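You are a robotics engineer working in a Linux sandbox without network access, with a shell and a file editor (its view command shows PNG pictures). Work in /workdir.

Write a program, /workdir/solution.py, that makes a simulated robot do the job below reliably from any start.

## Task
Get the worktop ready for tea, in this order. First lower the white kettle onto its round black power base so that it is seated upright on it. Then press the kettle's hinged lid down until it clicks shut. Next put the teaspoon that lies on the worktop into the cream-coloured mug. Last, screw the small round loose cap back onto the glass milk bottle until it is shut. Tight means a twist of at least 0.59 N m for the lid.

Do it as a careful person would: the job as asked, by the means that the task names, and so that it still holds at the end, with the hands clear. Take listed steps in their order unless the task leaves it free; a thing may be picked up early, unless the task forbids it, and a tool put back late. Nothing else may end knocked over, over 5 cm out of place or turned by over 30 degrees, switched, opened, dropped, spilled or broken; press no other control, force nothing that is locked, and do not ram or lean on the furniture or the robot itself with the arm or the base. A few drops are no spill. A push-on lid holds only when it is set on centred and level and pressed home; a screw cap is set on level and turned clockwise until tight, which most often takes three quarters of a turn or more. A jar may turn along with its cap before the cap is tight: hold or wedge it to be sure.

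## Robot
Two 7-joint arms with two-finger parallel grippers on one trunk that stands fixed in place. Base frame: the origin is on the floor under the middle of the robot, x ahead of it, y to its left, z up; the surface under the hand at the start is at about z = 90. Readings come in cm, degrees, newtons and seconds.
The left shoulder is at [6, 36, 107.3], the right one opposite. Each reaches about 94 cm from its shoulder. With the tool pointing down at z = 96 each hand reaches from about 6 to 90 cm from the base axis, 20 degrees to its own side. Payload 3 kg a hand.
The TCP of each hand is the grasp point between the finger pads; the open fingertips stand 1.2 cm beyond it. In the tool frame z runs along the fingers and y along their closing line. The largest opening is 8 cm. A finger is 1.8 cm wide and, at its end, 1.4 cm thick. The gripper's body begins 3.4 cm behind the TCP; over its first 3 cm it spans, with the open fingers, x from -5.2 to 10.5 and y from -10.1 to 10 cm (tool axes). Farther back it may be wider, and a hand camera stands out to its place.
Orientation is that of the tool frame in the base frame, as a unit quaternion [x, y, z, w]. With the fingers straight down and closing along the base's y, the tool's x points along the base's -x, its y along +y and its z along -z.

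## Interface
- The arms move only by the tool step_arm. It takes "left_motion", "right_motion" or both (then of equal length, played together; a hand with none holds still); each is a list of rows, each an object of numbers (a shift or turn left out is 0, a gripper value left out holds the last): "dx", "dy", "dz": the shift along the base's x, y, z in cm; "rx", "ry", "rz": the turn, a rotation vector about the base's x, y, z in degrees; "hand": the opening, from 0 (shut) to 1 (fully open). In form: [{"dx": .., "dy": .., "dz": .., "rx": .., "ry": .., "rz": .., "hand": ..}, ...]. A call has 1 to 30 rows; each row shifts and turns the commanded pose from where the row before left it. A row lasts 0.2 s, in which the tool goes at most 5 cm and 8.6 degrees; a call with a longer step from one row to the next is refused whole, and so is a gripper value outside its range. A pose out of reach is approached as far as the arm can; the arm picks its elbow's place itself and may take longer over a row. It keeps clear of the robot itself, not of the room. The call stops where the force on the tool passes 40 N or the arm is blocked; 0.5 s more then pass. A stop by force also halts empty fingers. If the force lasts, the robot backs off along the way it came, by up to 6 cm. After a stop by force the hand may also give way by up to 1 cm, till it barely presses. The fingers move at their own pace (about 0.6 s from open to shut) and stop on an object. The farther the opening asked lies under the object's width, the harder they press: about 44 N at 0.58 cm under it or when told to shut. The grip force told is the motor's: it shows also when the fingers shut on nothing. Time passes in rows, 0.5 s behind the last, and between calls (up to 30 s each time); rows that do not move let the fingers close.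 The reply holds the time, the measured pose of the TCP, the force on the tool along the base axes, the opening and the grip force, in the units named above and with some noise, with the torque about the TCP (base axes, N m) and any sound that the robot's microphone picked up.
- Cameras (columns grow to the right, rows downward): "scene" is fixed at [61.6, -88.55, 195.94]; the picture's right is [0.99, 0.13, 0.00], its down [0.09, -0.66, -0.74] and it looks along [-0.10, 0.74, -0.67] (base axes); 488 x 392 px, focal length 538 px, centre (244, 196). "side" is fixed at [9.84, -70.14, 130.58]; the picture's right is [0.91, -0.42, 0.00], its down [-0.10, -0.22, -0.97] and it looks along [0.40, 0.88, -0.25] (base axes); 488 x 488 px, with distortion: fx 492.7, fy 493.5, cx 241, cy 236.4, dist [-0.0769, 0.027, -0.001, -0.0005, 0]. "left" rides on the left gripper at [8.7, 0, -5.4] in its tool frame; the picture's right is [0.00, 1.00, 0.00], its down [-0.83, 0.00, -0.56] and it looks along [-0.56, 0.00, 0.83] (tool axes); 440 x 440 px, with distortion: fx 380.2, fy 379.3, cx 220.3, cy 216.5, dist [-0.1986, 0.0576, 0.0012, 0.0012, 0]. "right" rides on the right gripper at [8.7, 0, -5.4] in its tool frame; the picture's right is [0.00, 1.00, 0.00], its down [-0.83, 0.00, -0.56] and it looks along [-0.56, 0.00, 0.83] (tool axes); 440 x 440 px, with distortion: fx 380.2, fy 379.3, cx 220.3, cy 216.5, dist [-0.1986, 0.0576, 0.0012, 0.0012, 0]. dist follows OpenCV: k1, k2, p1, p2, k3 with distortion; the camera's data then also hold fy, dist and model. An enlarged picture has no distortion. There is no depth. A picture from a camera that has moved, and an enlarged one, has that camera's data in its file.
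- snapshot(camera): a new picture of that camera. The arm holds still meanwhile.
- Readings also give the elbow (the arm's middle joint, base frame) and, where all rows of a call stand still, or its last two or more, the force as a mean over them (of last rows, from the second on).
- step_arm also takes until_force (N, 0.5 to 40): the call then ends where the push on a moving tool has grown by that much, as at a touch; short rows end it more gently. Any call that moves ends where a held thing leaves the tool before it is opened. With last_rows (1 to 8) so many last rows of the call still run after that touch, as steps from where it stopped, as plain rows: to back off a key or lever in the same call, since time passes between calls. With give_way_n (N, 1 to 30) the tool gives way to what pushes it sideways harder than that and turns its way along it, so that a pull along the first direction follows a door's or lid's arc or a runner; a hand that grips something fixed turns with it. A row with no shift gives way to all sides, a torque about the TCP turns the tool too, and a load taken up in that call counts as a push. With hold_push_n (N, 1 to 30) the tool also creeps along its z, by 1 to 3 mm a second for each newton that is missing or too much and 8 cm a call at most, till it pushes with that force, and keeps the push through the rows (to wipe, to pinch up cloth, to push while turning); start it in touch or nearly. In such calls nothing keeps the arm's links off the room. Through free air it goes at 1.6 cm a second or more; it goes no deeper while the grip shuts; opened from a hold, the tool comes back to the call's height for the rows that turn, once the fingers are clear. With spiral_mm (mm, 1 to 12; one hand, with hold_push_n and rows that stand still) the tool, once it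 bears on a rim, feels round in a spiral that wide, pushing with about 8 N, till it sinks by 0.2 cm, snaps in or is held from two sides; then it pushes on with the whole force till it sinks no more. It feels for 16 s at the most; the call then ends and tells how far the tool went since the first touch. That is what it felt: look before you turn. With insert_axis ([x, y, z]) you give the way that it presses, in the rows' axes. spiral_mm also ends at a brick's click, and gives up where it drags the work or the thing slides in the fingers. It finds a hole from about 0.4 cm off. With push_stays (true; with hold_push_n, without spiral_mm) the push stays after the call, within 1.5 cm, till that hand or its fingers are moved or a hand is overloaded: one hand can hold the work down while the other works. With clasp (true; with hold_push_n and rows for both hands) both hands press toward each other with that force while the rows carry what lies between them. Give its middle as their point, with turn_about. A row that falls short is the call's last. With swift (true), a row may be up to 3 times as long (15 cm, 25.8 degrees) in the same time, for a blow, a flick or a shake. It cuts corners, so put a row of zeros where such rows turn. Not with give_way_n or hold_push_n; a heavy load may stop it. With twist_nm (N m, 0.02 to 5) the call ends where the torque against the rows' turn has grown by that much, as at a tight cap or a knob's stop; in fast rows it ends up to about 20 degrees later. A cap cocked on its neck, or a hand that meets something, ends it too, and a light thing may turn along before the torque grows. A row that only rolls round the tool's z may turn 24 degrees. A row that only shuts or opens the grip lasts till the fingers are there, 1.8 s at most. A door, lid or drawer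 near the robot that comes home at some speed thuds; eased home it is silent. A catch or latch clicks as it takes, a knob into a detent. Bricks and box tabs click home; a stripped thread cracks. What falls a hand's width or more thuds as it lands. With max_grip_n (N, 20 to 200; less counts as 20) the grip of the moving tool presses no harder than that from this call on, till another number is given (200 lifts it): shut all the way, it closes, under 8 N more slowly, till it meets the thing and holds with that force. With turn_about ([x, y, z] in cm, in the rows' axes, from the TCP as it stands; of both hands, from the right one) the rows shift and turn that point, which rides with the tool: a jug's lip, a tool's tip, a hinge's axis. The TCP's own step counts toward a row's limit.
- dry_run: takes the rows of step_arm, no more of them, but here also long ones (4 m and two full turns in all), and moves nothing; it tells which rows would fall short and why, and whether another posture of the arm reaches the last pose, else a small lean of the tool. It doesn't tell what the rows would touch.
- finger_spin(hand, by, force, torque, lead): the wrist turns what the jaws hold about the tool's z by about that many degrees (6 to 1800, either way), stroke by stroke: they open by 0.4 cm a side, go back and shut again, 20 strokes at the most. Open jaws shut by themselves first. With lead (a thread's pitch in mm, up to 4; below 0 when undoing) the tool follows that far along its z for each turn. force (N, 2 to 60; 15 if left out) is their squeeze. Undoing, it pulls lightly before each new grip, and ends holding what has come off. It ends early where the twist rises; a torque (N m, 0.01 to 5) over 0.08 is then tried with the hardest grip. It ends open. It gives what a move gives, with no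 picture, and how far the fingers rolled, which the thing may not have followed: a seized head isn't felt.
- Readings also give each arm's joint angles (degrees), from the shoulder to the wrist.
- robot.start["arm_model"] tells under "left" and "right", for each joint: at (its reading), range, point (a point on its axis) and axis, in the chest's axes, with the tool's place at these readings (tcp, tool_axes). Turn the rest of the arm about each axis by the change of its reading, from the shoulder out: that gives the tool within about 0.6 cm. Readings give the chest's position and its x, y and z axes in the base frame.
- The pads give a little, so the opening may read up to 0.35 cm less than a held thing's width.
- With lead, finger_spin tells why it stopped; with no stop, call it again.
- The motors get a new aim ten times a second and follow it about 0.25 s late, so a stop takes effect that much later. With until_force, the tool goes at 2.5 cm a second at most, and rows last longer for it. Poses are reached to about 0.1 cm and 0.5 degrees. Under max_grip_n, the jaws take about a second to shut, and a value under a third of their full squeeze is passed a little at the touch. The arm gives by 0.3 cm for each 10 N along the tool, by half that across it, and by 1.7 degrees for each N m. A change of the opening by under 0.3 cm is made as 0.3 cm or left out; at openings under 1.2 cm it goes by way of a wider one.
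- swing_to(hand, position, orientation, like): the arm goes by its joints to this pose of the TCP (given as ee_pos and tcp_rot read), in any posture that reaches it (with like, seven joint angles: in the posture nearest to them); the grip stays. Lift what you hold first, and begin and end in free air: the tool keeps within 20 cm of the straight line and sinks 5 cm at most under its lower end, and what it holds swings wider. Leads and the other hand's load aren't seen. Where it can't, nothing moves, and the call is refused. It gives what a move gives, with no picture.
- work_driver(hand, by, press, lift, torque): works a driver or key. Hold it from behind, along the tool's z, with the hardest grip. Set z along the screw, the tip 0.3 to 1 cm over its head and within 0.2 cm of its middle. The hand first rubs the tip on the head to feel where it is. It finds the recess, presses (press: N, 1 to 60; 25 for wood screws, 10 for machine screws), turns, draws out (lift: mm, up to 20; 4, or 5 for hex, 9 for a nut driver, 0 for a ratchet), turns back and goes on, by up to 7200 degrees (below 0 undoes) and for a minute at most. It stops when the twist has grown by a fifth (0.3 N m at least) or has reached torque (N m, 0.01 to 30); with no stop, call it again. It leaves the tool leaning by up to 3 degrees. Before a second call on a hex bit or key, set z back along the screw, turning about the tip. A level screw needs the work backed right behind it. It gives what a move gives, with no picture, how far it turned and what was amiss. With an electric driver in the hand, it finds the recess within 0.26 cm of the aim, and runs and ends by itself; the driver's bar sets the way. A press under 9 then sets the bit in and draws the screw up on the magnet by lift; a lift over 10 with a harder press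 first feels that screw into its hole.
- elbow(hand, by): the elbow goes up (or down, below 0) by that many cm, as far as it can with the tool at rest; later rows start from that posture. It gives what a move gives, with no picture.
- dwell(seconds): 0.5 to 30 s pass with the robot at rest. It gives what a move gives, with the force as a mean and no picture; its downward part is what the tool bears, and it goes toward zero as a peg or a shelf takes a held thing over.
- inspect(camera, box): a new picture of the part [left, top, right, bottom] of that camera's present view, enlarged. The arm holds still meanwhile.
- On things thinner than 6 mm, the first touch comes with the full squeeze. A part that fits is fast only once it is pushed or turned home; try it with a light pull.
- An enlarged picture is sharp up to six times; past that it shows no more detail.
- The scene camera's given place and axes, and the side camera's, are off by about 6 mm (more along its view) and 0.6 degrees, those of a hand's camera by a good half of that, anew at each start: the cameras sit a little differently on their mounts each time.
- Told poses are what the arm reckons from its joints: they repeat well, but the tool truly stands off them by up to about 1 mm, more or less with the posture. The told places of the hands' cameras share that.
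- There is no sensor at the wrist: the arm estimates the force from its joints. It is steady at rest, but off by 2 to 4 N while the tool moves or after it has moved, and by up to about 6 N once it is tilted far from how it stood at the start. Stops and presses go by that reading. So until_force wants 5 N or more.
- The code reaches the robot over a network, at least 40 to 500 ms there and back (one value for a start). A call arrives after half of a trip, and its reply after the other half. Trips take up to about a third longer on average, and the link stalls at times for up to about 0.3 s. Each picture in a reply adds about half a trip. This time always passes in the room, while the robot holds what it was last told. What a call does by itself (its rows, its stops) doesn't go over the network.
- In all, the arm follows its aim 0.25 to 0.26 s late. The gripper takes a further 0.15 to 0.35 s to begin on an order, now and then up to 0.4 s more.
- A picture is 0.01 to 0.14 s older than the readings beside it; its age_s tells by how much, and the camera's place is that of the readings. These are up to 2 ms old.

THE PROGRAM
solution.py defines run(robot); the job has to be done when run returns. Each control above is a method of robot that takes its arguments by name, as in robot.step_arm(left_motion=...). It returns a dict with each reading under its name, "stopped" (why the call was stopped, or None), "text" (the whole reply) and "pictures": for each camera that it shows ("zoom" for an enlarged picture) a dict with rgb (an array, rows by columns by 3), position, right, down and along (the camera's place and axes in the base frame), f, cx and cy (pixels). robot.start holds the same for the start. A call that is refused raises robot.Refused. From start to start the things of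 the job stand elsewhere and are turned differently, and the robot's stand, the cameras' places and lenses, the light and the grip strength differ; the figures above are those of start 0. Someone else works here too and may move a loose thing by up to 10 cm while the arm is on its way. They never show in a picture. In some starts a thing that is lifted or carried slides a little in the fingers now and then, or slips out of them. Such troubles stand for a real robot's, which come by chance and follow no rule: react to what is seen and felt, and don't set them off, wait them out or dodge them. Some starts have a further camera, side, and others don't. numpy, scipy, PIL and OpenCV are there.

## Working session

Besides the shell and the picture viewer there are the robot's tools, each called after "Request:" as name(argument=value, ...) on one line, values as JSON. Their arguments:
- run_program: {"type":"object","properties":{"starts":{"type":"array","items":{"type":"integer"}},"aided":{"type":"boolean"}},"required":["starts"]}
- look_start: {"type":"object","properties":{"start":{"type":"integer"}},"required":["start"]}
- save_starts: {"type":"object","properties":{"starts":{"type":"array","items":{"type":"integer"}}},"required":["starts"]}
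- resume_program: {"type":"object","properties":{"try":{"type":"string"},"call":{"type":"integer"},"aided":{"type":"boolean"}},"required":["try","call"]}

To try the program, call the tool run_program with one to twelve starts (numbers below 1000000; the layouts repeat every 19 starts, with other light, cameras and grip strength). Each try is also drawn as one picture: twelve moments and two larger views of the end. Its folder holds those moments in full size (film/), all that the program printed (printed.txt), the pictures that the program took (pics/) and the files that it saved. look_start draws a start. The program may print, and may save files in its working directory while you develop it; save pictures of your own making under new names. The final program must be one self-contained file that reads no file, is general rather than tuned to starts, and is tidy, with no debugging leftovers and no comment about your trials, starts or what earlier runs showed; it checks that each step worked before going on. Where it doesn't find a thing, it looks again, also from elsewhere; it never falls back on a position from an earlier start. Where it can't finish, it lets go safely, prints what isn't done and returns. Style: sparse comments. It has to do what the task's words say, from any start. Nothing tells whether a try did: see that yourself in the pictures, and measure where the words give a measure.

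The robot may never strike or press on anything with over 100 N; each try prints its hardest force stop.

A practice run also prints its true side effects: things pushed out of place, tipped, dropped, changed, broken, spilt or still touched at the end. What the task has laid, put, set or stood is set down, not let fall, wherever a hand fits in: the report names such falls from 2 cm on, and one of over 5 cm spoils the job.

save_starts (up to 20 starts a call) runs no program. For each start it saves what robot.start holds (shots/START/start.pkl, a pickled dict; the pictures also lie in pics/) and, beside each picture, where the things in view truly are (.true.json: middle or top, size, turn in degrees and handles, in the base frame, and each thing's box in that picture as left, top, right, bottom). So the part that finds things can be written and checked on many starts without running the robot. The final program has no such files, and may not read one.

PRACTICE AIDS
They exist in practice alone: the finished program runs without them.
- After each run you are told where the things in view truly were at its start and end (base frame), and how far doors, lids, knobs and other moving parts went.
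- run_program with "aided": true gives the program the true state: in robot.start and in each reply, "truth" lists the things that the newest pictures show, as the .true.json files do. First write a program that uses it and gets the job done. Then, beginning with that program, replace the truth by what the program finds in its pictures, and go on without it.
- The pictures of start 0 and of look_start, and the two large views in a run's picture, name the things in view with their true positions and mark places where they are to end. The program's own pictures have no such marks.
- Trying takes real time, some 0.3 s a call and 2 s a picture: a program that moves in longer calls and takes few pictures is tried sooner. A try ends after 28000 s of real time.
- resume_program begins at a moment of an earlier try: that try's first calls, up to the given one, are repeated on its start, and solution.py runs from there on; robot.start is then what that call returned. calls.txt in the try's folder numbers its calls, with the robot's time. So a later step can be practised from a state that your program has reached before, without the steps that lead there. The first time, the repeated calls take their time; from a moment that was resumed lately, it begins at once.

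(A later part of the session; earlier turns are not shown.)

```bash
cd /workdir; ls -la . src tools old; wc -l src/*.py; cat src/a_head.py src/b_arm.py
```

```text
.:
total 128
drwxr-xr-x 11 agent agent  4096 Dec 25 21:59 .
drwxr-xr-x 22 root  root   4096 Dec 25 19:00 ..
drwxr-xr-x  3 agent agent  4096 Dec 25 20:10 exp
drwxr-xr-x  3 agent agent  4096 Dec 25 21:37 old
drwxr-xr-x  2 agent agent  4096 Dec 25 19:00 pics
drwxr-xr-x 34 agent agent  4096 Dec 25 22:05 runs
drwxr-xr-x 22 agent agent  4096 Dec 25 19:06 shots
-rw-r--r--  1 agent agent 82907 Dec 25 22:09 solution.py
drwxr-xr-x  2 agent agent  4096 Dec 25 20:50 src
drwxr-xr-x  3 agent agent  4096 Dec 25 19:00 start0
drwxr-xr-x  3 agent agent  4096 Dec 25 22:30 tools
drwxr-xr-x  2 agent agent  4096 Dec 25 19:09 viz

old:
total 100
drwxr-xr-x  3 agent agent  4096 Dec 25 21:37 .
drwxr-xr-x 11 agent agent  4096 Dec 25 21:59 ..
-rw-r--r--  1 agent agent  3414 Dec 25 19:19 c_rig.py
-rw-r--r--  1 agent agent 82907 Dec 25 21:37 sol_018.py
drwxr-xr-x  2 agent agent  4096 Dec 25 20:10 src1

src:
total 108
drwxr-xr-x  2 agent agent  4096 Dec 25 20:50 .
drwxr-xr-x 11 agent agent  4096 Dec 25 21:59 ..
-rw-r--r--  1 agent agent  5319 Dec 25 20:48 a_head.py
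-rw-r--r--  1 agent agent 14324 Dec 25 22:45 b_arm.py
-rw-r--r--  1 agent agent  4417 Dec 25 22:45 c_rig.py
-rw-r--r--  1 agent agent  6634 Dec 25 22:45 d_picture.py
-rw-r--r--  1 agent agent  9186 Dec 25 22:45 e_things.py
-rw-r--r--  1 agent agent  9439 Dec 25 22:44 f_find.py
-rw-r--r--  1 agent agent  6601 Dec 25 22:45 g_kitchen.py
-rw-r--r--  1 agent agent  5333 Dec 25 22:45 h_carry.py
-rw-r--r--  1 agent agent 17208 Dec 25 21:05 i_job.py

tools:
total 92
drwxr-xr-x  3 agent agent 4096 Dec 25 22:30 .
drwxr-xr-x 11 agent agent 4096 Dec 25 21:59 ..
drwxr-xr-x  2 agent agent 4096 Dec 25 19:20 __pycache__
-rwxr-xr-x  1 agent agent  351 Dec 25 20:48 build.sh
-rw-r--r--  1 agent agent 2396 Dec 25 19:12 cam.py
-rw-r--r--  1 agent agent  117 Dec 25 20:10 core.py
-rw-r--r--  1 agent agent  122 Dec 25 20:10 core1.py
-rw-r--r--  1 agent agent  596 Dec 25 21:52 data.py
-rw-r--r--  1 agent agent  808 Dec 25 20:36 dbg.py
-rw-r--r--  1 agent agent 6505 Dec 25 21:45 devtail.py
-rw-r--r--  1 agent agent 1605 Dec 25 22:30 evc.py
-rw-r--r--  1 agent agent 2786 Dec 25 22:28 evf.py
-rw-r--r--  1 agent agent  866 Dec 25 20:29 fake.py
-rw-r--r--  1 agent agent 2987 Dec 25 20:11 fing.py
-rw-r--r--  1 agent agent  749 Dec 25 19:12 grid.py
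-rw-r--r--  1 agent agent  606 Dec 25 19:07 mont.py
-rw-r--r--  1 agent agent  725 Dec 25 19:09 room.py
-rw-r--r--  1 agent agent 1668 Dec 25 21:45 rv.py
-rw-r--r--  1 agent agent 2365 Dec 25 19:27 scan1.py
-rw-r--r--  1 agent agent 1902 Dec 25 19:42 scan2.py
-rw-r--r--  1 agent agent  505 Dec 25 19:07 summ.py
-rw-r--r--  1 agent agent 3310 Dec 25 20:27 vz.py
  161 src/a_head.py
  267 src/b_arm.py
   97 src/c_rig.py
  131 src/d_picture.py
  157 src/e_things.py
  168 src/f_find.py
  136 src/g_kitchen.py
  103 src/h_carry.py
  322 src/i_job.py
 1542 total
"""Tea things: seat the kettle, shut its lid, put the teaspoon in the mug, cap the milk bottle.

Lengths are in cm, angles in degrees, forces in N. Poses are 4 x 4 matrices in the robot's base
frame, and most helpers take whole batches of them.
"""
import itertools
from collections import namedtuple
from contextlib import contextmanager, suppress

import cv2
import numpy as np
from numpy.linalg import inv
from scipy import ndimage
from scipy.spatial import KDTree
from scipy.spatial.transform import Rotation

TOP = 90.0
AHEAD, LEFT, UP = np.eye(3)
HANDS = ("left", "right")
RNG = np.random.default_rng(1)


class Trouble(Exception):
    """A step did not go as planned."""


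# ---------------------------------------------------------------- geometry

def norm(v):
    return np.sqrt(np.einsum("...i,...i", v, v))


def unit(v):
    v = np.asarray(v, float)
    return v / np.maximum(norm(v), 1e-9)[..., None]


def xyz(x, y, z):
    return np.stack(np.broadcast_arrays(x, y, z), -1).astype(float)


def heading(angle):
    return xyz(np.cos(np.radians(angle)), np.sin(np.radians(angle)), 0)


def bearing(v):
    return np.degrees(np.arctan2(v[..., 1], v[..., 0]))


def wrap(angle):
    return (angle + 180.0) % 360.0 - 180.0


def level(v, z=0.0):
    return xyz(v[..., 0], v[..., 1], z)


def spin(vector):
    """Rotation matrix of a rotation vector."""
    angle = np.radians(norm(vector))[..., None, None]
    cross = np.cross(np.eye(3), unit(vector)[..., None, :])
    return np.eye(3) + np.sin(angle) * cross + (1 - np.cos(angle)) * (cross @ cross)


def turn(axis, angle):
    return spin(np.asarray(angle, float)[..., None] * axis)


def turn_between(a, b):
    """Rotation vector that takes the orientation of pose a to that of pose b."""
    m = b[..., :3, :3] @ np.swapaxes(a[..., :3, :3], -1, -2)
    sine = xyz(m[..., 2, 1] - m[..., 1, 2], m[..., 0, 2] - m[..., 2, 0], m[..., 1, 0] - m[..., 0, 1])
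    return unit(sine) * np.degrees(np.arctan2(norm(sine), np.einsum("...ii", m) - 1))[..., None]


def frame(position=(0, 0, 0), axes=np.eye(3)):
    T = np.zeros(np.broadcast_shapes(np.shape(position)[:-1], axes.shape[:-2]) + (4, 4))
    T[..., :3, :3], T[..., :3, 3], T[..., 3, 3] = axes, position, 1
    return T


def upright(position, yaw=0.0):
    return frame(position, turn(UP, yaw))


def place(T):
    return T[..., :3, 3]


def yaw_of(T):
    return bearing(T[..., :3, 0])


def apply(T, points):
    """Points (..., n, 3) or one point, taken out of the frames T."""
    points = np.asarray(points, float)
    moved = points @ np.swapaxes(T[..., :3, :3], -1, -2)
    return moved + (place(T) if points.ndim == 1 else place(T)[..., None, :])


def shifted(T, by):
    return frame(place(T) + by, T[..., :3, :3])


def lifted(T, height):
    return shifted(T, xyz(0, 0, height))


def backed(T, distance):
    return shifted(T, -np.asarray(distance)[..., None] * T[..., :3, 2])


def tool_pose(position, azimuth, lean=0.0, roll=0.0):
    """Fingers lean from straight down toward the azimuth; at roll 0 the camera is on the underside."""
    return frame(position, turn(UP, azimuth) @ turn(LEFT, 180 - np.asarray(lean)) @ turn(UP, roll))


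def blend(a, b, count):
    """Poses (..., count, 4, 4) on the straight way from a, which is left out, to b."""
    part = np.arange(1, count + 1)[:, None] / count
    return frame(place(a)[..., None, :] + part * (place(b) - place(a))[..., None, :],
                 spin(part * turn_between(a, b)[..., None, :]) @ a[..., None, :3, :3])


def chain(first, *legs):
    """A path from the first pose through legs (pose, count of steps)."""
    parts = [first[..., None, :, :]]
    for goal, count in legs:
        parts.append(blend(parts[-1][..., -1, :, :], goal, count))
    batch = np.broadcast_shapes(*(part.shape[:-3] for part in parts))
    return np.concatenate([np.broadcast_to(part, batch + part.shape[-3:]) for part in parts], -3)


def resample(path, step, angle, ease=0):
    """Poses along a path, at most step and angle apart, with some slower ones at either end."""
    shifts, turns = np.diff(place(path), axis=0), turn_between(path[:-1], path[1:])
    marks = np.r_[0, np.cumsum(np.maximum(norm(shifts) / step, norm(turns) / angle) + 1e-6)]
    rows = np.arange(int(np.ceil(marks[-1])) + ease)
    speed = np.minimum(np.minimum(rows + 1, len(rows) - rows), ease + 1)
    at = np.interp(np.cumsum(speed) / speed.sum() * marks[-1], marks, np.arange(len(marks)))
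    leg = np.minimum(at.astype(int), len(shifts) - 1)
    part = (at - leg)[:, None]
    return frame(place(path)[leg] + part * shifts[leg], spin(part * turns[leg]) @ path[leg, :3, :3])


def spacing(a, b):
    """Distances between all points of a and all points of b."""
    square = (a * a).sum(-1)[..., None] + (b * b).sum(-1)[..., None, :] - 2 * a @ np.swapaxes(b, -1, -2)
    return np.sqrt(np.maximum(square, 0))


def polyline(corners, step):
    """Evenly spread points along a line through the corners; further columns are interpolated too."""
    corners = np.array(corners, float)
    marks = np.r_[0, np.cumsum(norm(np.diff(corners[:, :3], axis=0)))]
    at = np.linspace(0, marks[-1], int(marks[-1] / step) + 2)
    return np.stack([np.interp(at, marks, column) for column in corners.T], -1)


def draw(low, high, count):
    return RNG.uniform(low, high, count)


# ---------------------------------------------------------------- the arms

# Balls (joint, x, y, z, radius) that cover the right arm at zero readings, from its shoulder.
LINK_BALLS = np.array([
    (1, 0, -7.5, 0, 6.0), (1, 0, -2, -6, 6.5), (1, 0, 0, -14, 6.5), (1, 0, 0, -24, 8.0),
    (2, 0, 7.5, 0, 6.0), (2, 0, 3, 6, 6.5), (2, 0, 0, 13, 6.2), (2, 0, 0, 19, 6.2),
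    (3, 1, 1, 25, 6.2), (3, 5, 3.5, 29, 6.0), (3, 8.2, 6, 31.6, 5.8),
    (4, 8.2, -6, 31.6, 5.8), (4, 8.2, 0, 31.6, 5.8), (4, 4, -3.5, 35, 6.0), (4, 0.3, -0.5, 40, 6.2),
    (5, 0, 0.5, 47, 6.2), (5, 0, 5, 52, 4.8), (5, 0, 7.7, 57, 3.8), (5, 0, 8.7, 62.5, 4.0),
    (5, 0, 8.2, 70, 5.2), (5, 0, 3, 70, 5.5),
    (6, 0, -1, 70, 5.2), (6, -8.8, 0, 66, 5.0), (6, -7.5, 0, 71, 5.4), (7, -8.8, 0, 77, 4.8)], float)
# Balls (x, y, z, radius) in the tool frame: hand body, wrist buttons, camera and its mount.
HAND_BALLS = np.array(
    [(0, y, -5.6, 2.2) for y in np.linspace(-8.2, 8.2, 7)]
    + [(0, y, -8.0, 3.0) for y in np.linspace(-7.6, 7.6, 5)]
    + [(0, 6.2, -12.2, 3.0), (0, -6.2, -12.2, 3.0), (9.0, 0, -5.8, 2.0), (6.0, 0, -7.8, 1.4)]
    + [(-4.0, y, z, 1.5) for y in (-1.0, 1.0) for z in (-5.6, -7.6)], float)
LINKS, BODY = len(LINK_BALLS), len(LINK_BALLS) + len(HAND_BALLS)
REST = np.array([0.0, -32.0, 0.0, 105.0, 0.0, 100.0, 0.0])


def finger_balls(opening):
    return np.array([(0, s * (opening / 2 + y), z, r) for s in (-1, 1)
                     for y, z, r in ((0.7, 0.3, 1.0), (1.2, -2.0, 1.4))], float)


class Arm:
    """Kinematics of one arm, for many postures at once."""

    def __init__(self, model, chest, mirrored):
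        self.low, self.high = np.array(model["range"], float).T
        self.axes = unit(model["axis"])
        self.points = np.array(model["point"], float) + chest
        self.shoulder = self.points[0].copy()
        tcp = frame(np.array(model["tcp"]) + chest, Rotation.from_matrix(np.array(model["tool_axes"]).T).as_matrix())
        links = self.links(-np.array(model["at"], float)[None])[0]
        self.axes = np.einsum("jab,jb->ja", links[:, :3, :3], self.axes)
        self.points = np.array([apply(T, p) for T, p in zip(links, self.points)])
        self.tcp = links[6] @ tcp
        self.ball_link = LINK_BALLS[:, 0].astype(int) - 1
        self.ball_place = LINK_BALLS[:, 1:4] * [1, -1 if mirrored else 1, 1] + self.shoulder
        stock = RNG.uniform(np.maximum(self.low + 8, -150), np.minimum(self.high - 8, 195), (100000, 7))
        poses = np.concatenate([self.pose(part) for part in np.split(stock, 20)])
        useful = (np.abs(place(poses)[:, 2] - TOP - 25) < 35) & (place(poses)[:, 0] > -10) & (poses[:, 2, 2] < 0.4)
        self.stock, self.index = stock[useful], KDTree(np.c_[place(poses), 20 * poses[:, :3, 2]][useful])

    def links(self, q):
        K = np.cross(np.eye(3), self.axes[:, None, :])
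        twist = frame(-(K @ self.points[..., None])[..., 0], K)
        twist[:, 3, 3] = 0
        a = np.radians(q)[..., None, None]
        T = np.eye(4) + np.sin(a) * twist + (1 - np.cos(a)) * (twist @ twist)
        for j in range(1, 7):
            T[:, j] = T[:, j - 1] @ T[:, j]
        return T

    def pose(self, q):
        return self.links(np.reshape(q, (-1, 7)))[:, 6].reshape(np.shape(q)[:-1] + (4, 4)) @ self.tcp

    def solve(self, goals, q, rounds=30, damping=0.05):
        """Damped least squares from the postures q; gives the postures and which of them arrived."""
        q, busy = np.array(q, float), np.arange(len(q))
        for _ in range(rounds):
            links = self.links(q[busy])
            tool = links[:, 6] @ self.tcp
            miss = np.c_[(place(goals[busy]) - place(tool)) / 30, np.radians(turn_between(tool, goals[busy]))]
            far = norm(miss) > 1.5e-3
            busy, links, tool, miss = busy[far], links[far], tool[far], miss[far]
            if not len(busy):
                break
            axes = (links[..., :3, :3] @ self.axes[..., None])[..., 0]
            points = (links[..., :3, :3] @ self.points[..., None])[..., 0] + place(links)
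            Jt = np.concatenate([np.cross(axes, place(tool)[:, None] - points) / 30, axes], -1)
            miss *= np.minimum(1, 0.6 / norm(miss))[:, None]
            step = Jt @ np.linalg.solve(Jt.transpose(0, 2, 1) @ Jt + damping ** 2 * np.eye(6), miss[..., None])
            q[busy] = np.clip(q[busy] + np.degrees(step[..., 0]), self.low, self.high)
        return q, ~np.isin(np.arange(len(q)), busy)

    def seeds(self, goals):
        """For each goal, one of the stored postures that bring the tool near it."""
        near = self.index.query(np.c_[place(goals), 20 * goals[:, :3, 2]], 12)[1]
        q = self.stock[near[np.arange(len(goals)), RNG.integers(0, 12, len(goals))]]
        poses, middle = self.pose(q), (self.low[6] + self.high[6]) / 2
        roll = bearing((inv(poses) @ goals)[:, :3, 0]) * np.sign(self.axes[6] @ self.tcp[:3, 2])
        q[:, 6] = np.clip(middle + wrap(q[:, 6] + roll - middle), self.low[6], self.high[6])
        return q

    def slack(self, q):
        return np.minimum(q - self.low, self.high - q).min(-1)

    def balls(self, q, riding):
        """Centres (posture, ball, xyz) and radii of the links' balls, then of those riding on the tool."""
        links = self.links(q)
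        own = links[:, self.ball_link]
        centres = (own[..., :3, :3] @ self.ball_place[..., None])[..., 0] + place(own)
        return (np.concatenate([centres, apply(links[:, 6] @ self.tcp, riding[:, :3])], 1),
                np.r_[LINK_BALLS[:, 4], riding[:, 3]])


# ---------------------------------------------------------------- obstacles and path planning

class Solid:
    """Boxes (three ranges), upright cylinders (x, y, radius, low, high) and balls (x, y, z, radius)."""

    def __init__(self, boxes=(), cylinders=(), balls=()):
        self.boxes = np.array(boxes, float).reshape(-1, 3, 2)
        self.cylinders = np.array(cylinders, float).reshape(-1, 5)
        self.balls = np.array(balls, float).reshape(-1, 4)
        hoops = [np.c_[[x, y, z] + (r - 1) * heading(np.arange(0, 360, 25)), np.ones(15)]
                 for x, y, r, low, high in self.cylinders for z in np.arange(low + 1, high, 3.0)]
        self.shell = np.vstack(hoops + [self.balls])
        corners = np.vstack([self.boxes[..., 0], self.boxes[..., 1], self.shell[:, :3] - self.shell[:, 3:] - 3,
                             self.shell[:, :3] + self.shell[:, 3:] + 3])
        self.bounds = corners.min(0) - 12, corners.max(0) + 12

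    def distance(self, points):
        """Distance of points from the surface, negative inside; only near ones are told exactly."""
        result = np.full(points.shape[:-1], 20.0)
        near = ((points > self.bounds[0]) & (points < self.bounds[1])).all(-1)
        points, best = points[near], result[near]
        for box in self.boxes:
            out = np.abs(points - box.mean(1)) - (box[:, 1] - box[:, 0]) / 2
            best = np.minimum(best, norm(np.maximum(out, 0)) + np.minimum(out.max(-1, initial=-99), 0))
        for x, y, radius, low, high in self.cylinders:
            side = np.hypot(points[:, 0] - x, points[:, 1] - y) - radius
            end = np.abs(points[:, 2] - (low + high) / 2) - (high - low) / 2
            best = np.minimum(best, np.hypot(side.clip(0), end.clip(0)) + np.minimum(np.maximum(side, end), 0))
        if len(self.balls):
            best = np.minimum(best, (spacing(points, self.balls[:, :3]) - self.balls[:, 3]).min(-1))
        result[near] = best
        return result


def distance_to(placed, points):
    """Distance of points from the nearest of some solids, each given as (pose, solid)."""
    return np.min([solid.distance(apply(inv(pose), points)) for pose, solid in placed], 0)


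Plan = namedtuple("Plan", "index posture score")
Task = namedtuple("Task", "solid poses")


class Space:
    """The room that one arm and its hand have among the obstacles and over the worktop."""

    def __init__(self, arm, posture, obstacles, worktop, opening):
        self.arm, self.posture, self.obstacles, self.worktop = arm, posture, obstacles, worktop
        self.riding, self.pits = np.vstack([HAND_BALLS, finger_balls(opening)]), []

    def laden(self, balls, pits):
        """Adds a small load, which is not to be taken into the pits."""
        self.riding, self.pits = np.vstack([self.riding, balls]), pits
        return self

    def gaps(self, centres, radii, body, task):
        """Least gap of balls; at a task only the first so many keep off the worktop and its thing.

        Gaps to these two count for more, as their places are known best."""
        least = (distance_to(self.obstacles, centres) - radii).min(-1)
        if task is not None:
            centres, radii = centres[..., :body, :], radii[:body]
            least = np.minimum(least, 2.5 * (task.solid.distance(apply(inv(task.poses), centres)) - radii).min(-1) + 0.5)
        return np.minimum(least, 1.5 * (distance_to([self.worktop], centres) - radii).min(-1))

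    def clearance(self, q, task=None):
        """Least gap for each posture; the arm's links count with an extra margin."""
        centres, radii = self.arm.balls(q.reshape(-1, 7), self.riding)
        padded = radii + (np.arange(len(radii)) < LINKS)
        least = self.gaps(centres[:, 4:].reshape(q.shape[:-1] + (-1, 3)), padded[4:], BODY - 4, task)
        for near, far, margin in ((slice(0, 8), slice(19, None), 1.5), (slice(8, 19), slice(LINKS, None), -1.0)):
            own = spacing(centres[:, near], centres[:, far]) - radii[near, None] - radii[far]
            least = np.minimum(least, own.min((1, 2)).reshape(least.shape) - margin)
        if self.pits:
            least = np.minimum(least, distance_to(self.pits, centres[:, -1]).reshape(least.shape))
        return least

    def passable(self, paths, task, need=0.4):
        """The numbers of the paths along which the hand alone has room."""
        index = np.flatnonzero(norm(place(paths) - self.arm.shoulder).max(1) < 100)
        for step in RNG.permutation(paths.shape[1]):
            here = task and Task(task.solid, np.broadcast_to(task.poses, paths.shape)[index, step])
            centres = apply(paths[index, step], self.riding[:, :3])
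            index = index[self.gaps(centres, self.riding[:, 3], len(HAND_BALLS), here) > need]
        return index

    def sift(self, paths, task=None, merit=0.0, tries=600, need=0.4, thrift=0.004):
        """Ranks the tool paths (path, step) that the arm can follow, each with a posture to start in.

        A task gives the solid that is handled and its pose at every step. Thrift favours postures near the present one."""
        index = self.passable(paths, task, need)
        if not len(index):
            return []
        index = np.resize(RNG.permutation(index), tries)
        q = self.arm.seeds(paths[index, 0])
        q[::4] = self.posture + RNG.normal(0, 12, q[::4].shape)
        q, fine = self.arm.solve(paths[index, 0], q)
        index, track, stride = index[fine], q[fine, None], np.zeros(fine.sum())
        for step in range(1, paths.shape[1]):
            q, fine = self.arm.solve(paths[index, step], track[:, -1], rounds=7, damping=0.02)
            stride = np.maximum(stride, np.abs(q - track[:, -1]).max(1, initial=0))
            fine &= stride < 28
            index, track, stride = index[fine], np.concatenate([track, q[:, None]], 1)[fine], stride[fine]
        if not len(index):
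            return []
        gap = self.clearance(track, task and Task(task.solid, np.broadcast_to(task.poses, paths.shape)[index]))
        slack = self.arm.slack(track).min(1)
        score = (np.minimum(gap.min(1), 3) + 0.3 * np.minimum(gap, 4).mean(1) + 0.12 * np.minimum(slack, 18)
                 - 0.05 * stride + np.broadcast_to(merit, len(paths))[index]
                 - thrift * norm(track[:, 0] - self.posture) - 0.003 * norm(track[:, 0, :5] - REST[:5]))
        return [Plan(index[i], track[i, 0], score[i]) for i in np.argsort(-score) if gap[i].min() > need and slack[i] > 4]

    def route(self, goal, margin=2.5, rounds=700):
        """Postures that lead to the goal by straight joint moves (bidirectional RRT), or None."""
        start = self.posture
        ends = self.clearance(np.array([start, goal])) - 0.15

        def free(a, b):
            q = np.linspace(a, b, int(np.abs(b - a).max() / 2.0) + 2)
            need = np.minimum(ends[0] + 0.08 * norm(q - start), ends[1] + 0.08 * norm(q - goal))
            return (self.clearance(q) >= np.minimum(need, margin)).all()

        def grow(tree, target):
            nodes, parents = tree
            i = int(np.argmin(norm(np.array(nodes) - target)))
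            way = target - nodes[i]
            new = nodes[i] + way * min(1.0, RNG.uniform(15, 70) / max(norm(way), 1e-6))
            if not free(nodes[i], new):
                return None
            nodes.append(new)
            parents.append(i)
            return new

        def branch(tree):
            i, out = len(tree[0]) - 1, []
            while i >= 0:
                out.append(tree[0][i])
                i = tree[1][i]
            return out

        if free(start, goal):
            return [start, goal]
        trees = [([start], [-1]), ([goal], [-1])]
        for k in range(rounds):
            target = start + RNG.uniform() * (goal - start) + RNG.normal(0, 30 + 0.1 * k, 7)
            reached = new = grow(trees[k % 2], np.clip(target, self.arm.low + 4, self.arm.high - 4))
            while reached is not None:
                reached = grow(trees[1 - k % 2], new)
                if reached is not None and norm(reached - new) < 1e-6:
                    return self.shorten(branch(trees[0])[::-1] + branch(trees[1])[1:], free)
        return None

    @staticmethod
    def shorten(path, free):
        for _ in range(30):
            if len(path) < 3:
                break
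            i, j = np.sort(RNG.choice(len(path) - 1, 2, replace=False))
            a, b = (path[k] + RNG.uniform() * (path[k + 1] - path[k]) for k in (i, j))
            if free(a, b):
                path = path[:i + 1] + [a, b] + path[j + 1:]
        out, i = [path[0]], 0
        while i < len(path) - 1:
            i = next(j for j in range(len(path) - 1, i, -1) if j == i + 1 or free(path[i], path[j]))
            out.append(path[i])
        return out
```

```bash
cd /workdir; cat src/c_rig.py src/d_picture.py
```

```text
# ---------------------------------------------------------------- the robot

def partner(hand):
    return HANDS[1 - HANDS.index(hand)]


class Rig:
    """The robot's controls, in poses and postures."""
    clicks = 0

    def __init__(self, robot):
        self.robot, self.read, self.arms, self.mounts = robot, dict(robot.start), {}, {}
        for hand in HANDS:
            data = self.read["pictures"][hand]
            self.arms[hand] = Arm(self.read["arm_model"][hand], np.array(self.read["chest position"]), hand == "left")
            self.mounts[hand] = true_mount(data, inv(self.pose(hand)) @ camera_pose(data), self.opening(hand))

    def call(self, name, **arguments):
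        try:
            reply = getattr(self.robot, name)(**arguments)
        except self.robot.Refused as refusal:
            raise Trouble(f"{name} was refused: {refusal}") from refusal
        self.read.update(reply)
        self.clicks += "click" in str(reply.get("heard"))
        return reply

    def pose(self, hand):
        return frame(self.read[hand + "_ee_pos"], Rotation.from_quat(self.read[hand + "_tcp_rot"]).as_matrix())

    def joints(self, hand):
        return np.array(self.read[hand + "_joint angles"], float)

    def opening(self, hand):
        return self.read[hand + "_gripper_width"]

    def weight(self, hand):
        return -self.read[hand + "_force"][2]

    def twist(self, hand):
        return self.read[hand + "_wrist_torque"][2]

    def snapshot(self, hand):
        self.call("dwell", seconds=0.5)
        tool = self.pose(hand)
        picture = Picture(self.call("snapshot", camera=hand)["pictures"][hand], tool @ self.mounts[hand])
        for side in (-1, 1):
            picture.blank(apply(tool, (FINGER_HULL + [0, self.opening(hand) / 2, 0]) * [1, side, 1]))
        return picture

    def rows(self, hand, rows, **options):
        return self.call("step_arm", **{hand + "_motion": rows}, **options)

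    def grip(self, hand, opening):
        self.rows(hand, [{"hand": opening / 8}, {}, {}], max_grip_n=200)

    def glide(self, hand, path, step=3.0, angle=7.0, ease=0, **options):
        """Takes the tool along a path of poses; tells why it was stopped, if it was."""
        def rows_for(poses, slow):
            return np.concatenate([poses[:1], resample(poses, step, angle, slow)])

        path = rows_for(np.concatenate([self.pose(hand)[None], path.reshape(-1, 4, 4)]), 0)
        marks = np.linspace(0, len(path) - 1, -(-len(path) // (28 - ease)) + 1).astype(int)
        for a, b in itertools.pairwise(marks):
            poses = rows_for(path[a:b + 1], ease)
            changes = np.c_[np.diff(place(poses), axis=0), turn_between(poses[:-1], poses[1:])].round(4)
            rows = [dict(zip(("dx", "dy", "dz", "rx", "ry", "rz"), row)) for row in changes.tolist()]
            stopped = self.rows(hand, rows, **options)["stopped"]
            if stopped:
                return stopped
        return None

    def move(self, hand, path, *pace, **options):
        stopped = self.glide(hand, path, *pace, **options)
        if stopped or norm(place(self.pose(hand)) - place(path.reshape(-1, 4, 4)[-1])) > 1.5:
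            raise Trouble(f"the {hand} hand did not get where it should: {stopped}")

    def travel(self, hand, route):
        """Follows a route of postures in swings that each keep near their straight line."""
        arm = self.arms[hand]

        def straight(tips):
            return (norm(tips - np.linspace(tips[0], tips[-1], len(tips))).max() < 9
                    and tips[:, 2].min() > tips[[0, -1], 2].min() - 3)

        for a, b in itertools.pairwise(route):
            for count in itertools.count(int(np.abs(b - a).max() // 100) + 1):
                q = np.linspace(a, b, 8 * count + 1)
                if all(straight(place(arm.pose(q[8 * k:8 * k + 9]))) for k in range(count)):
                    break
            for stop, goal in zip(q[8::8], arm.pose(q[8::8])):
                reply = self.call("swing_to", hand=hand, position=place(goal).tolist(), like=stop.tolist(),
                                  orientation=Rotation.from_matrix(goal[:3, :3]).as_quat().tolist())
                meant, reached = arm.balls(np.array([stop, self.joints(hand)]), HAND_BALLS)[0]
                if reply["stopped"] or norm(reached - meant).max() > 6:
                    raise Trouble(f"the {hand} arm left its way: {reply['stopped']}")


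# ---------------------------------------------------------------- pictures

# Edges of a finger pad, as pairs of ends in the tool frame, with y counted from the pad's face.
PAD_EDGES = np.array([
    ((0.90, -0.045, 1.00), (0.90, 0.945, 1.02)), ((0.89, 1.003, 0.90), (0.89, 1.007, -0.51)),
    ((0.82, 0.909, -0.51), (-0.85, 0.901, -0.51)), ((-0.86, 0.888, -0.52), (-0.85, 0.092, -0.50)),
    ((-0.87, 0.060, -0.50), (-0.87, 0.048, 0.12)), ((-0.49, -0.111, 0.48), (0.01, -0.293, 0.54))])
FINGER_HULL = np.array([(x, y, z) for x in (-1.1, 1.1)
                        for y, z in ((-0.4, 1.2), (1.7, 1.2), (-0.4, -0.6), (1.3, -3), (3.2, -3))])


def sample(image, pixels):
    """Bilinear values of an image at pixels (..., 2)."""
    flat = pixels.reshape(-1, 2).astype(np.float32)
    padded = np.resize(flat, (len(flat) // 512 + 1, 512, 2))
    values = cv2.remap(image, padded, None, cv2.INTER_LINEAR, borderMode=cv2.BORDER_REPLICATE)
    return values.reshape((-1,) + image.shape[2:])[:len(flat)].reshape(pixels.shape[:-1] + image.shape[2:])


def blur(image, sigma):
    return cv2.GaussianBlur(image, (0, 0), sigma)


def tensor(tones, sigma):
    """Squared gradients (xx, xy, yy) of an image without its soft shading, summed over the colours."""
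    smooth = blur(tones[..., :3], sigma) - blur(tones[..., :3], 3 * sigma)
    gx, gy = (cv2.Scharr(smooth, cv2.CV_32F, *order, scale=sigma / 32) for order in ((1, 0), (0, 1)))
    return np.stack([(gx * gx).sum(-1), (gx * gy).sum(-1), (gy * gy).sum(-1)], -1)


def lattice(*steps, count=2):
    """Offsets on a regular grid; a step of zero leaves that axis out."""
    return np.array(list(itertools.product(*(np.arange(-count, count + 1) * s if s else [0.0] for s in steps))))


class Picture:
    """A picture with its camera's pose; its tones are log brightness, redness, blueness and roughness."""

    def __init__(self, data, pose):
        self.pose, self.eye = pose, place(pose)
        self.focal = np.array([data["f"], data.get("fy", data["f"])])
        self.centre = np.array([data["cx"], data["cy"]])
        self.lens = data.get("dist", [0.0] * 5)
        red, green, blue = np.log(np.moveaxis(data["rgb"], -1, 0).astype(np.float32) + 12)
        tones = np.stack([(red + 2 * green + blue) / 4, red - green, blue - (red + green) / 2], -1)
        energy = tensor(tones, 1.0)[..., ::2].sum(-1)
        self.tones = np.dstack([tones, blur(energy / (energy + 0.016 ** 2), 1.0)])
        self.usable = np.pad(np.ones(np.array(red.shape) - 6, np.float32), 3)
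        self.tensors = {}

    def pixels(self, points):
        local = (points - self.eye) @ self.pose[:3, :3]
        depth = np.maximum(local[..., 2], 0.01)
        x, y = local[..., 0] / depth, local[..., 1] / depth
        k1, k2, p1, p2, k3 = self.lens
        r2 = np.minimum(x * x + y * y, 1.5)
        gain = 1 + r2 * (k1 + r2 * (k2 + r2 * k3))
        bent = np.stack([x * gain + 2 * p1 * x * y + p2 * (r2 + 2 * x * x),
                         y * gain + 2 * p2 * x * y + p1 * (r2 + 2 * y * y)], -1)
        return np.clip(bent * self.focal + self.centre, -999, 1999)

    def scale(self, point):
        """Pixels to a centimetre at a point."""
        return self.focal[0] / norm(point - self.eye)

    def blank(self, corners):
        cv2.fillConvexPoly(self.usable, cv2.convexHull(self.pixels(corners).astype(np.int32)), 0)

    def colours(self, points):
        """Tones at points, and which of the points are in view."""
        pixels = self.pixels(points)
        return sample(self.tones, pixels), sample(self.usable, pixels)

    def edges(self, points, tangents, width):
        """Squared gradient across and along curves at their points, and which points are in view."""
        sigma = min((0.9, 1.4, 2.2, 3.5, 5.5), key=lambda s: abs(s - width))
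        if sigma not in self.tensors:
            self.tensors[sigma] = tensor(self.tones, sigma)
        pixels = self.pixels(points)
        u, v = np.moveaxis(unit(self.pixels(points + 0.05 * tangents) - pixels), -1, 0)
        xx, xy, yy = np.moveaxis(sample(self.tensors[sigma], pixels), -1, 0)
        along = np.maximum(xx * u * u + 2 * xy * u * v + yy * v * v, 0)
        return np.maximum(xx + yy - along, 0), along, sample(self.usable, pixels)

    def strength(self, poses, points, tangents, width):
        """How strong the edges are under curves set at each of the poses; made to be climbed."""
        across, _, seen = self.edges(apply(poses, points), tangents @ np.swapaxes(poses[..., :3, :3], -1, -2), width)
        return (np.log1p(across / 0.012 ** 2) * seen).sum(-1), seen.sum(-1)


def camera_pose(data):
    axes = np.array([data["right"], data["down"], data["along"]]).T
    return frame(data["position"], Rotation.from_matrix(axes).as_matrix())


def true_mount(data, mount, opening):
    """Where a hand's camera really sits on the tool, from the finger pads in its picture."""
    ends = PAD_EDGES + [0, opening / 2, 0]
    ends = np.concatenate([ends, ends * [1, -1, 1]])
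    lines = [polyline(pair, 0.12)[1:-1] for pair in ends]
    points = np.vstack(lines)
    tangents = np.vstack([np.tile(unit(b - a), (len(line), 1)) for (a, b), line in zip(ends, lines)])
    for step, count in ((0.13, 6), (0.06, 2), (0.03, 2), (0.012, 2)):
        offsets = lattice(step, step, 1.7 * step, 5 * step * (count == 2), count=count)
        trials = mount @ upright(offsets[:, :3], offsets[:, 3])
        total, seen = Picture(data, mount).strength(mount @ inv(trials), points, tangents, 25 * step + 0.6)
        mount = trials[np.argmax(total / (seen + 10))]
    return mount


class Chart:
    """Level sections through the room as the pictures show them, on a grid around a pose."""

    def __init__(self, pictures, pose, extents, density):
        self.pictures, self.pose, self.density = pictures, pose, density
        self.x, self.y = np.meshgrid(*(np.arange(-extent, extent, 1 / density) for extent in extents))
        self.sections = {}

    def section(self, height):
        """Edge directions (cosine and sine of twice the normal's angle) summed over the pictures, and their count."""
        if height not in self.sections:
            points, total = apply(self.pose, xyz(self.x, self.y, height)), 0
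            for picture in self.pictures:
                tones, seen = picture.colours(points)
                xx, xy, yy = np.moveaxis(tensor(tones, 1.0), -1, 0)
                energy = xx + yy + 0.015 ** 2
                total = total + np.array([xx - yy, 2 * xy, energy]) / energy * cv2.erode(seen, np.ones((5, 5)))
            self.sections[height] = total
        return self.sections[height]
```

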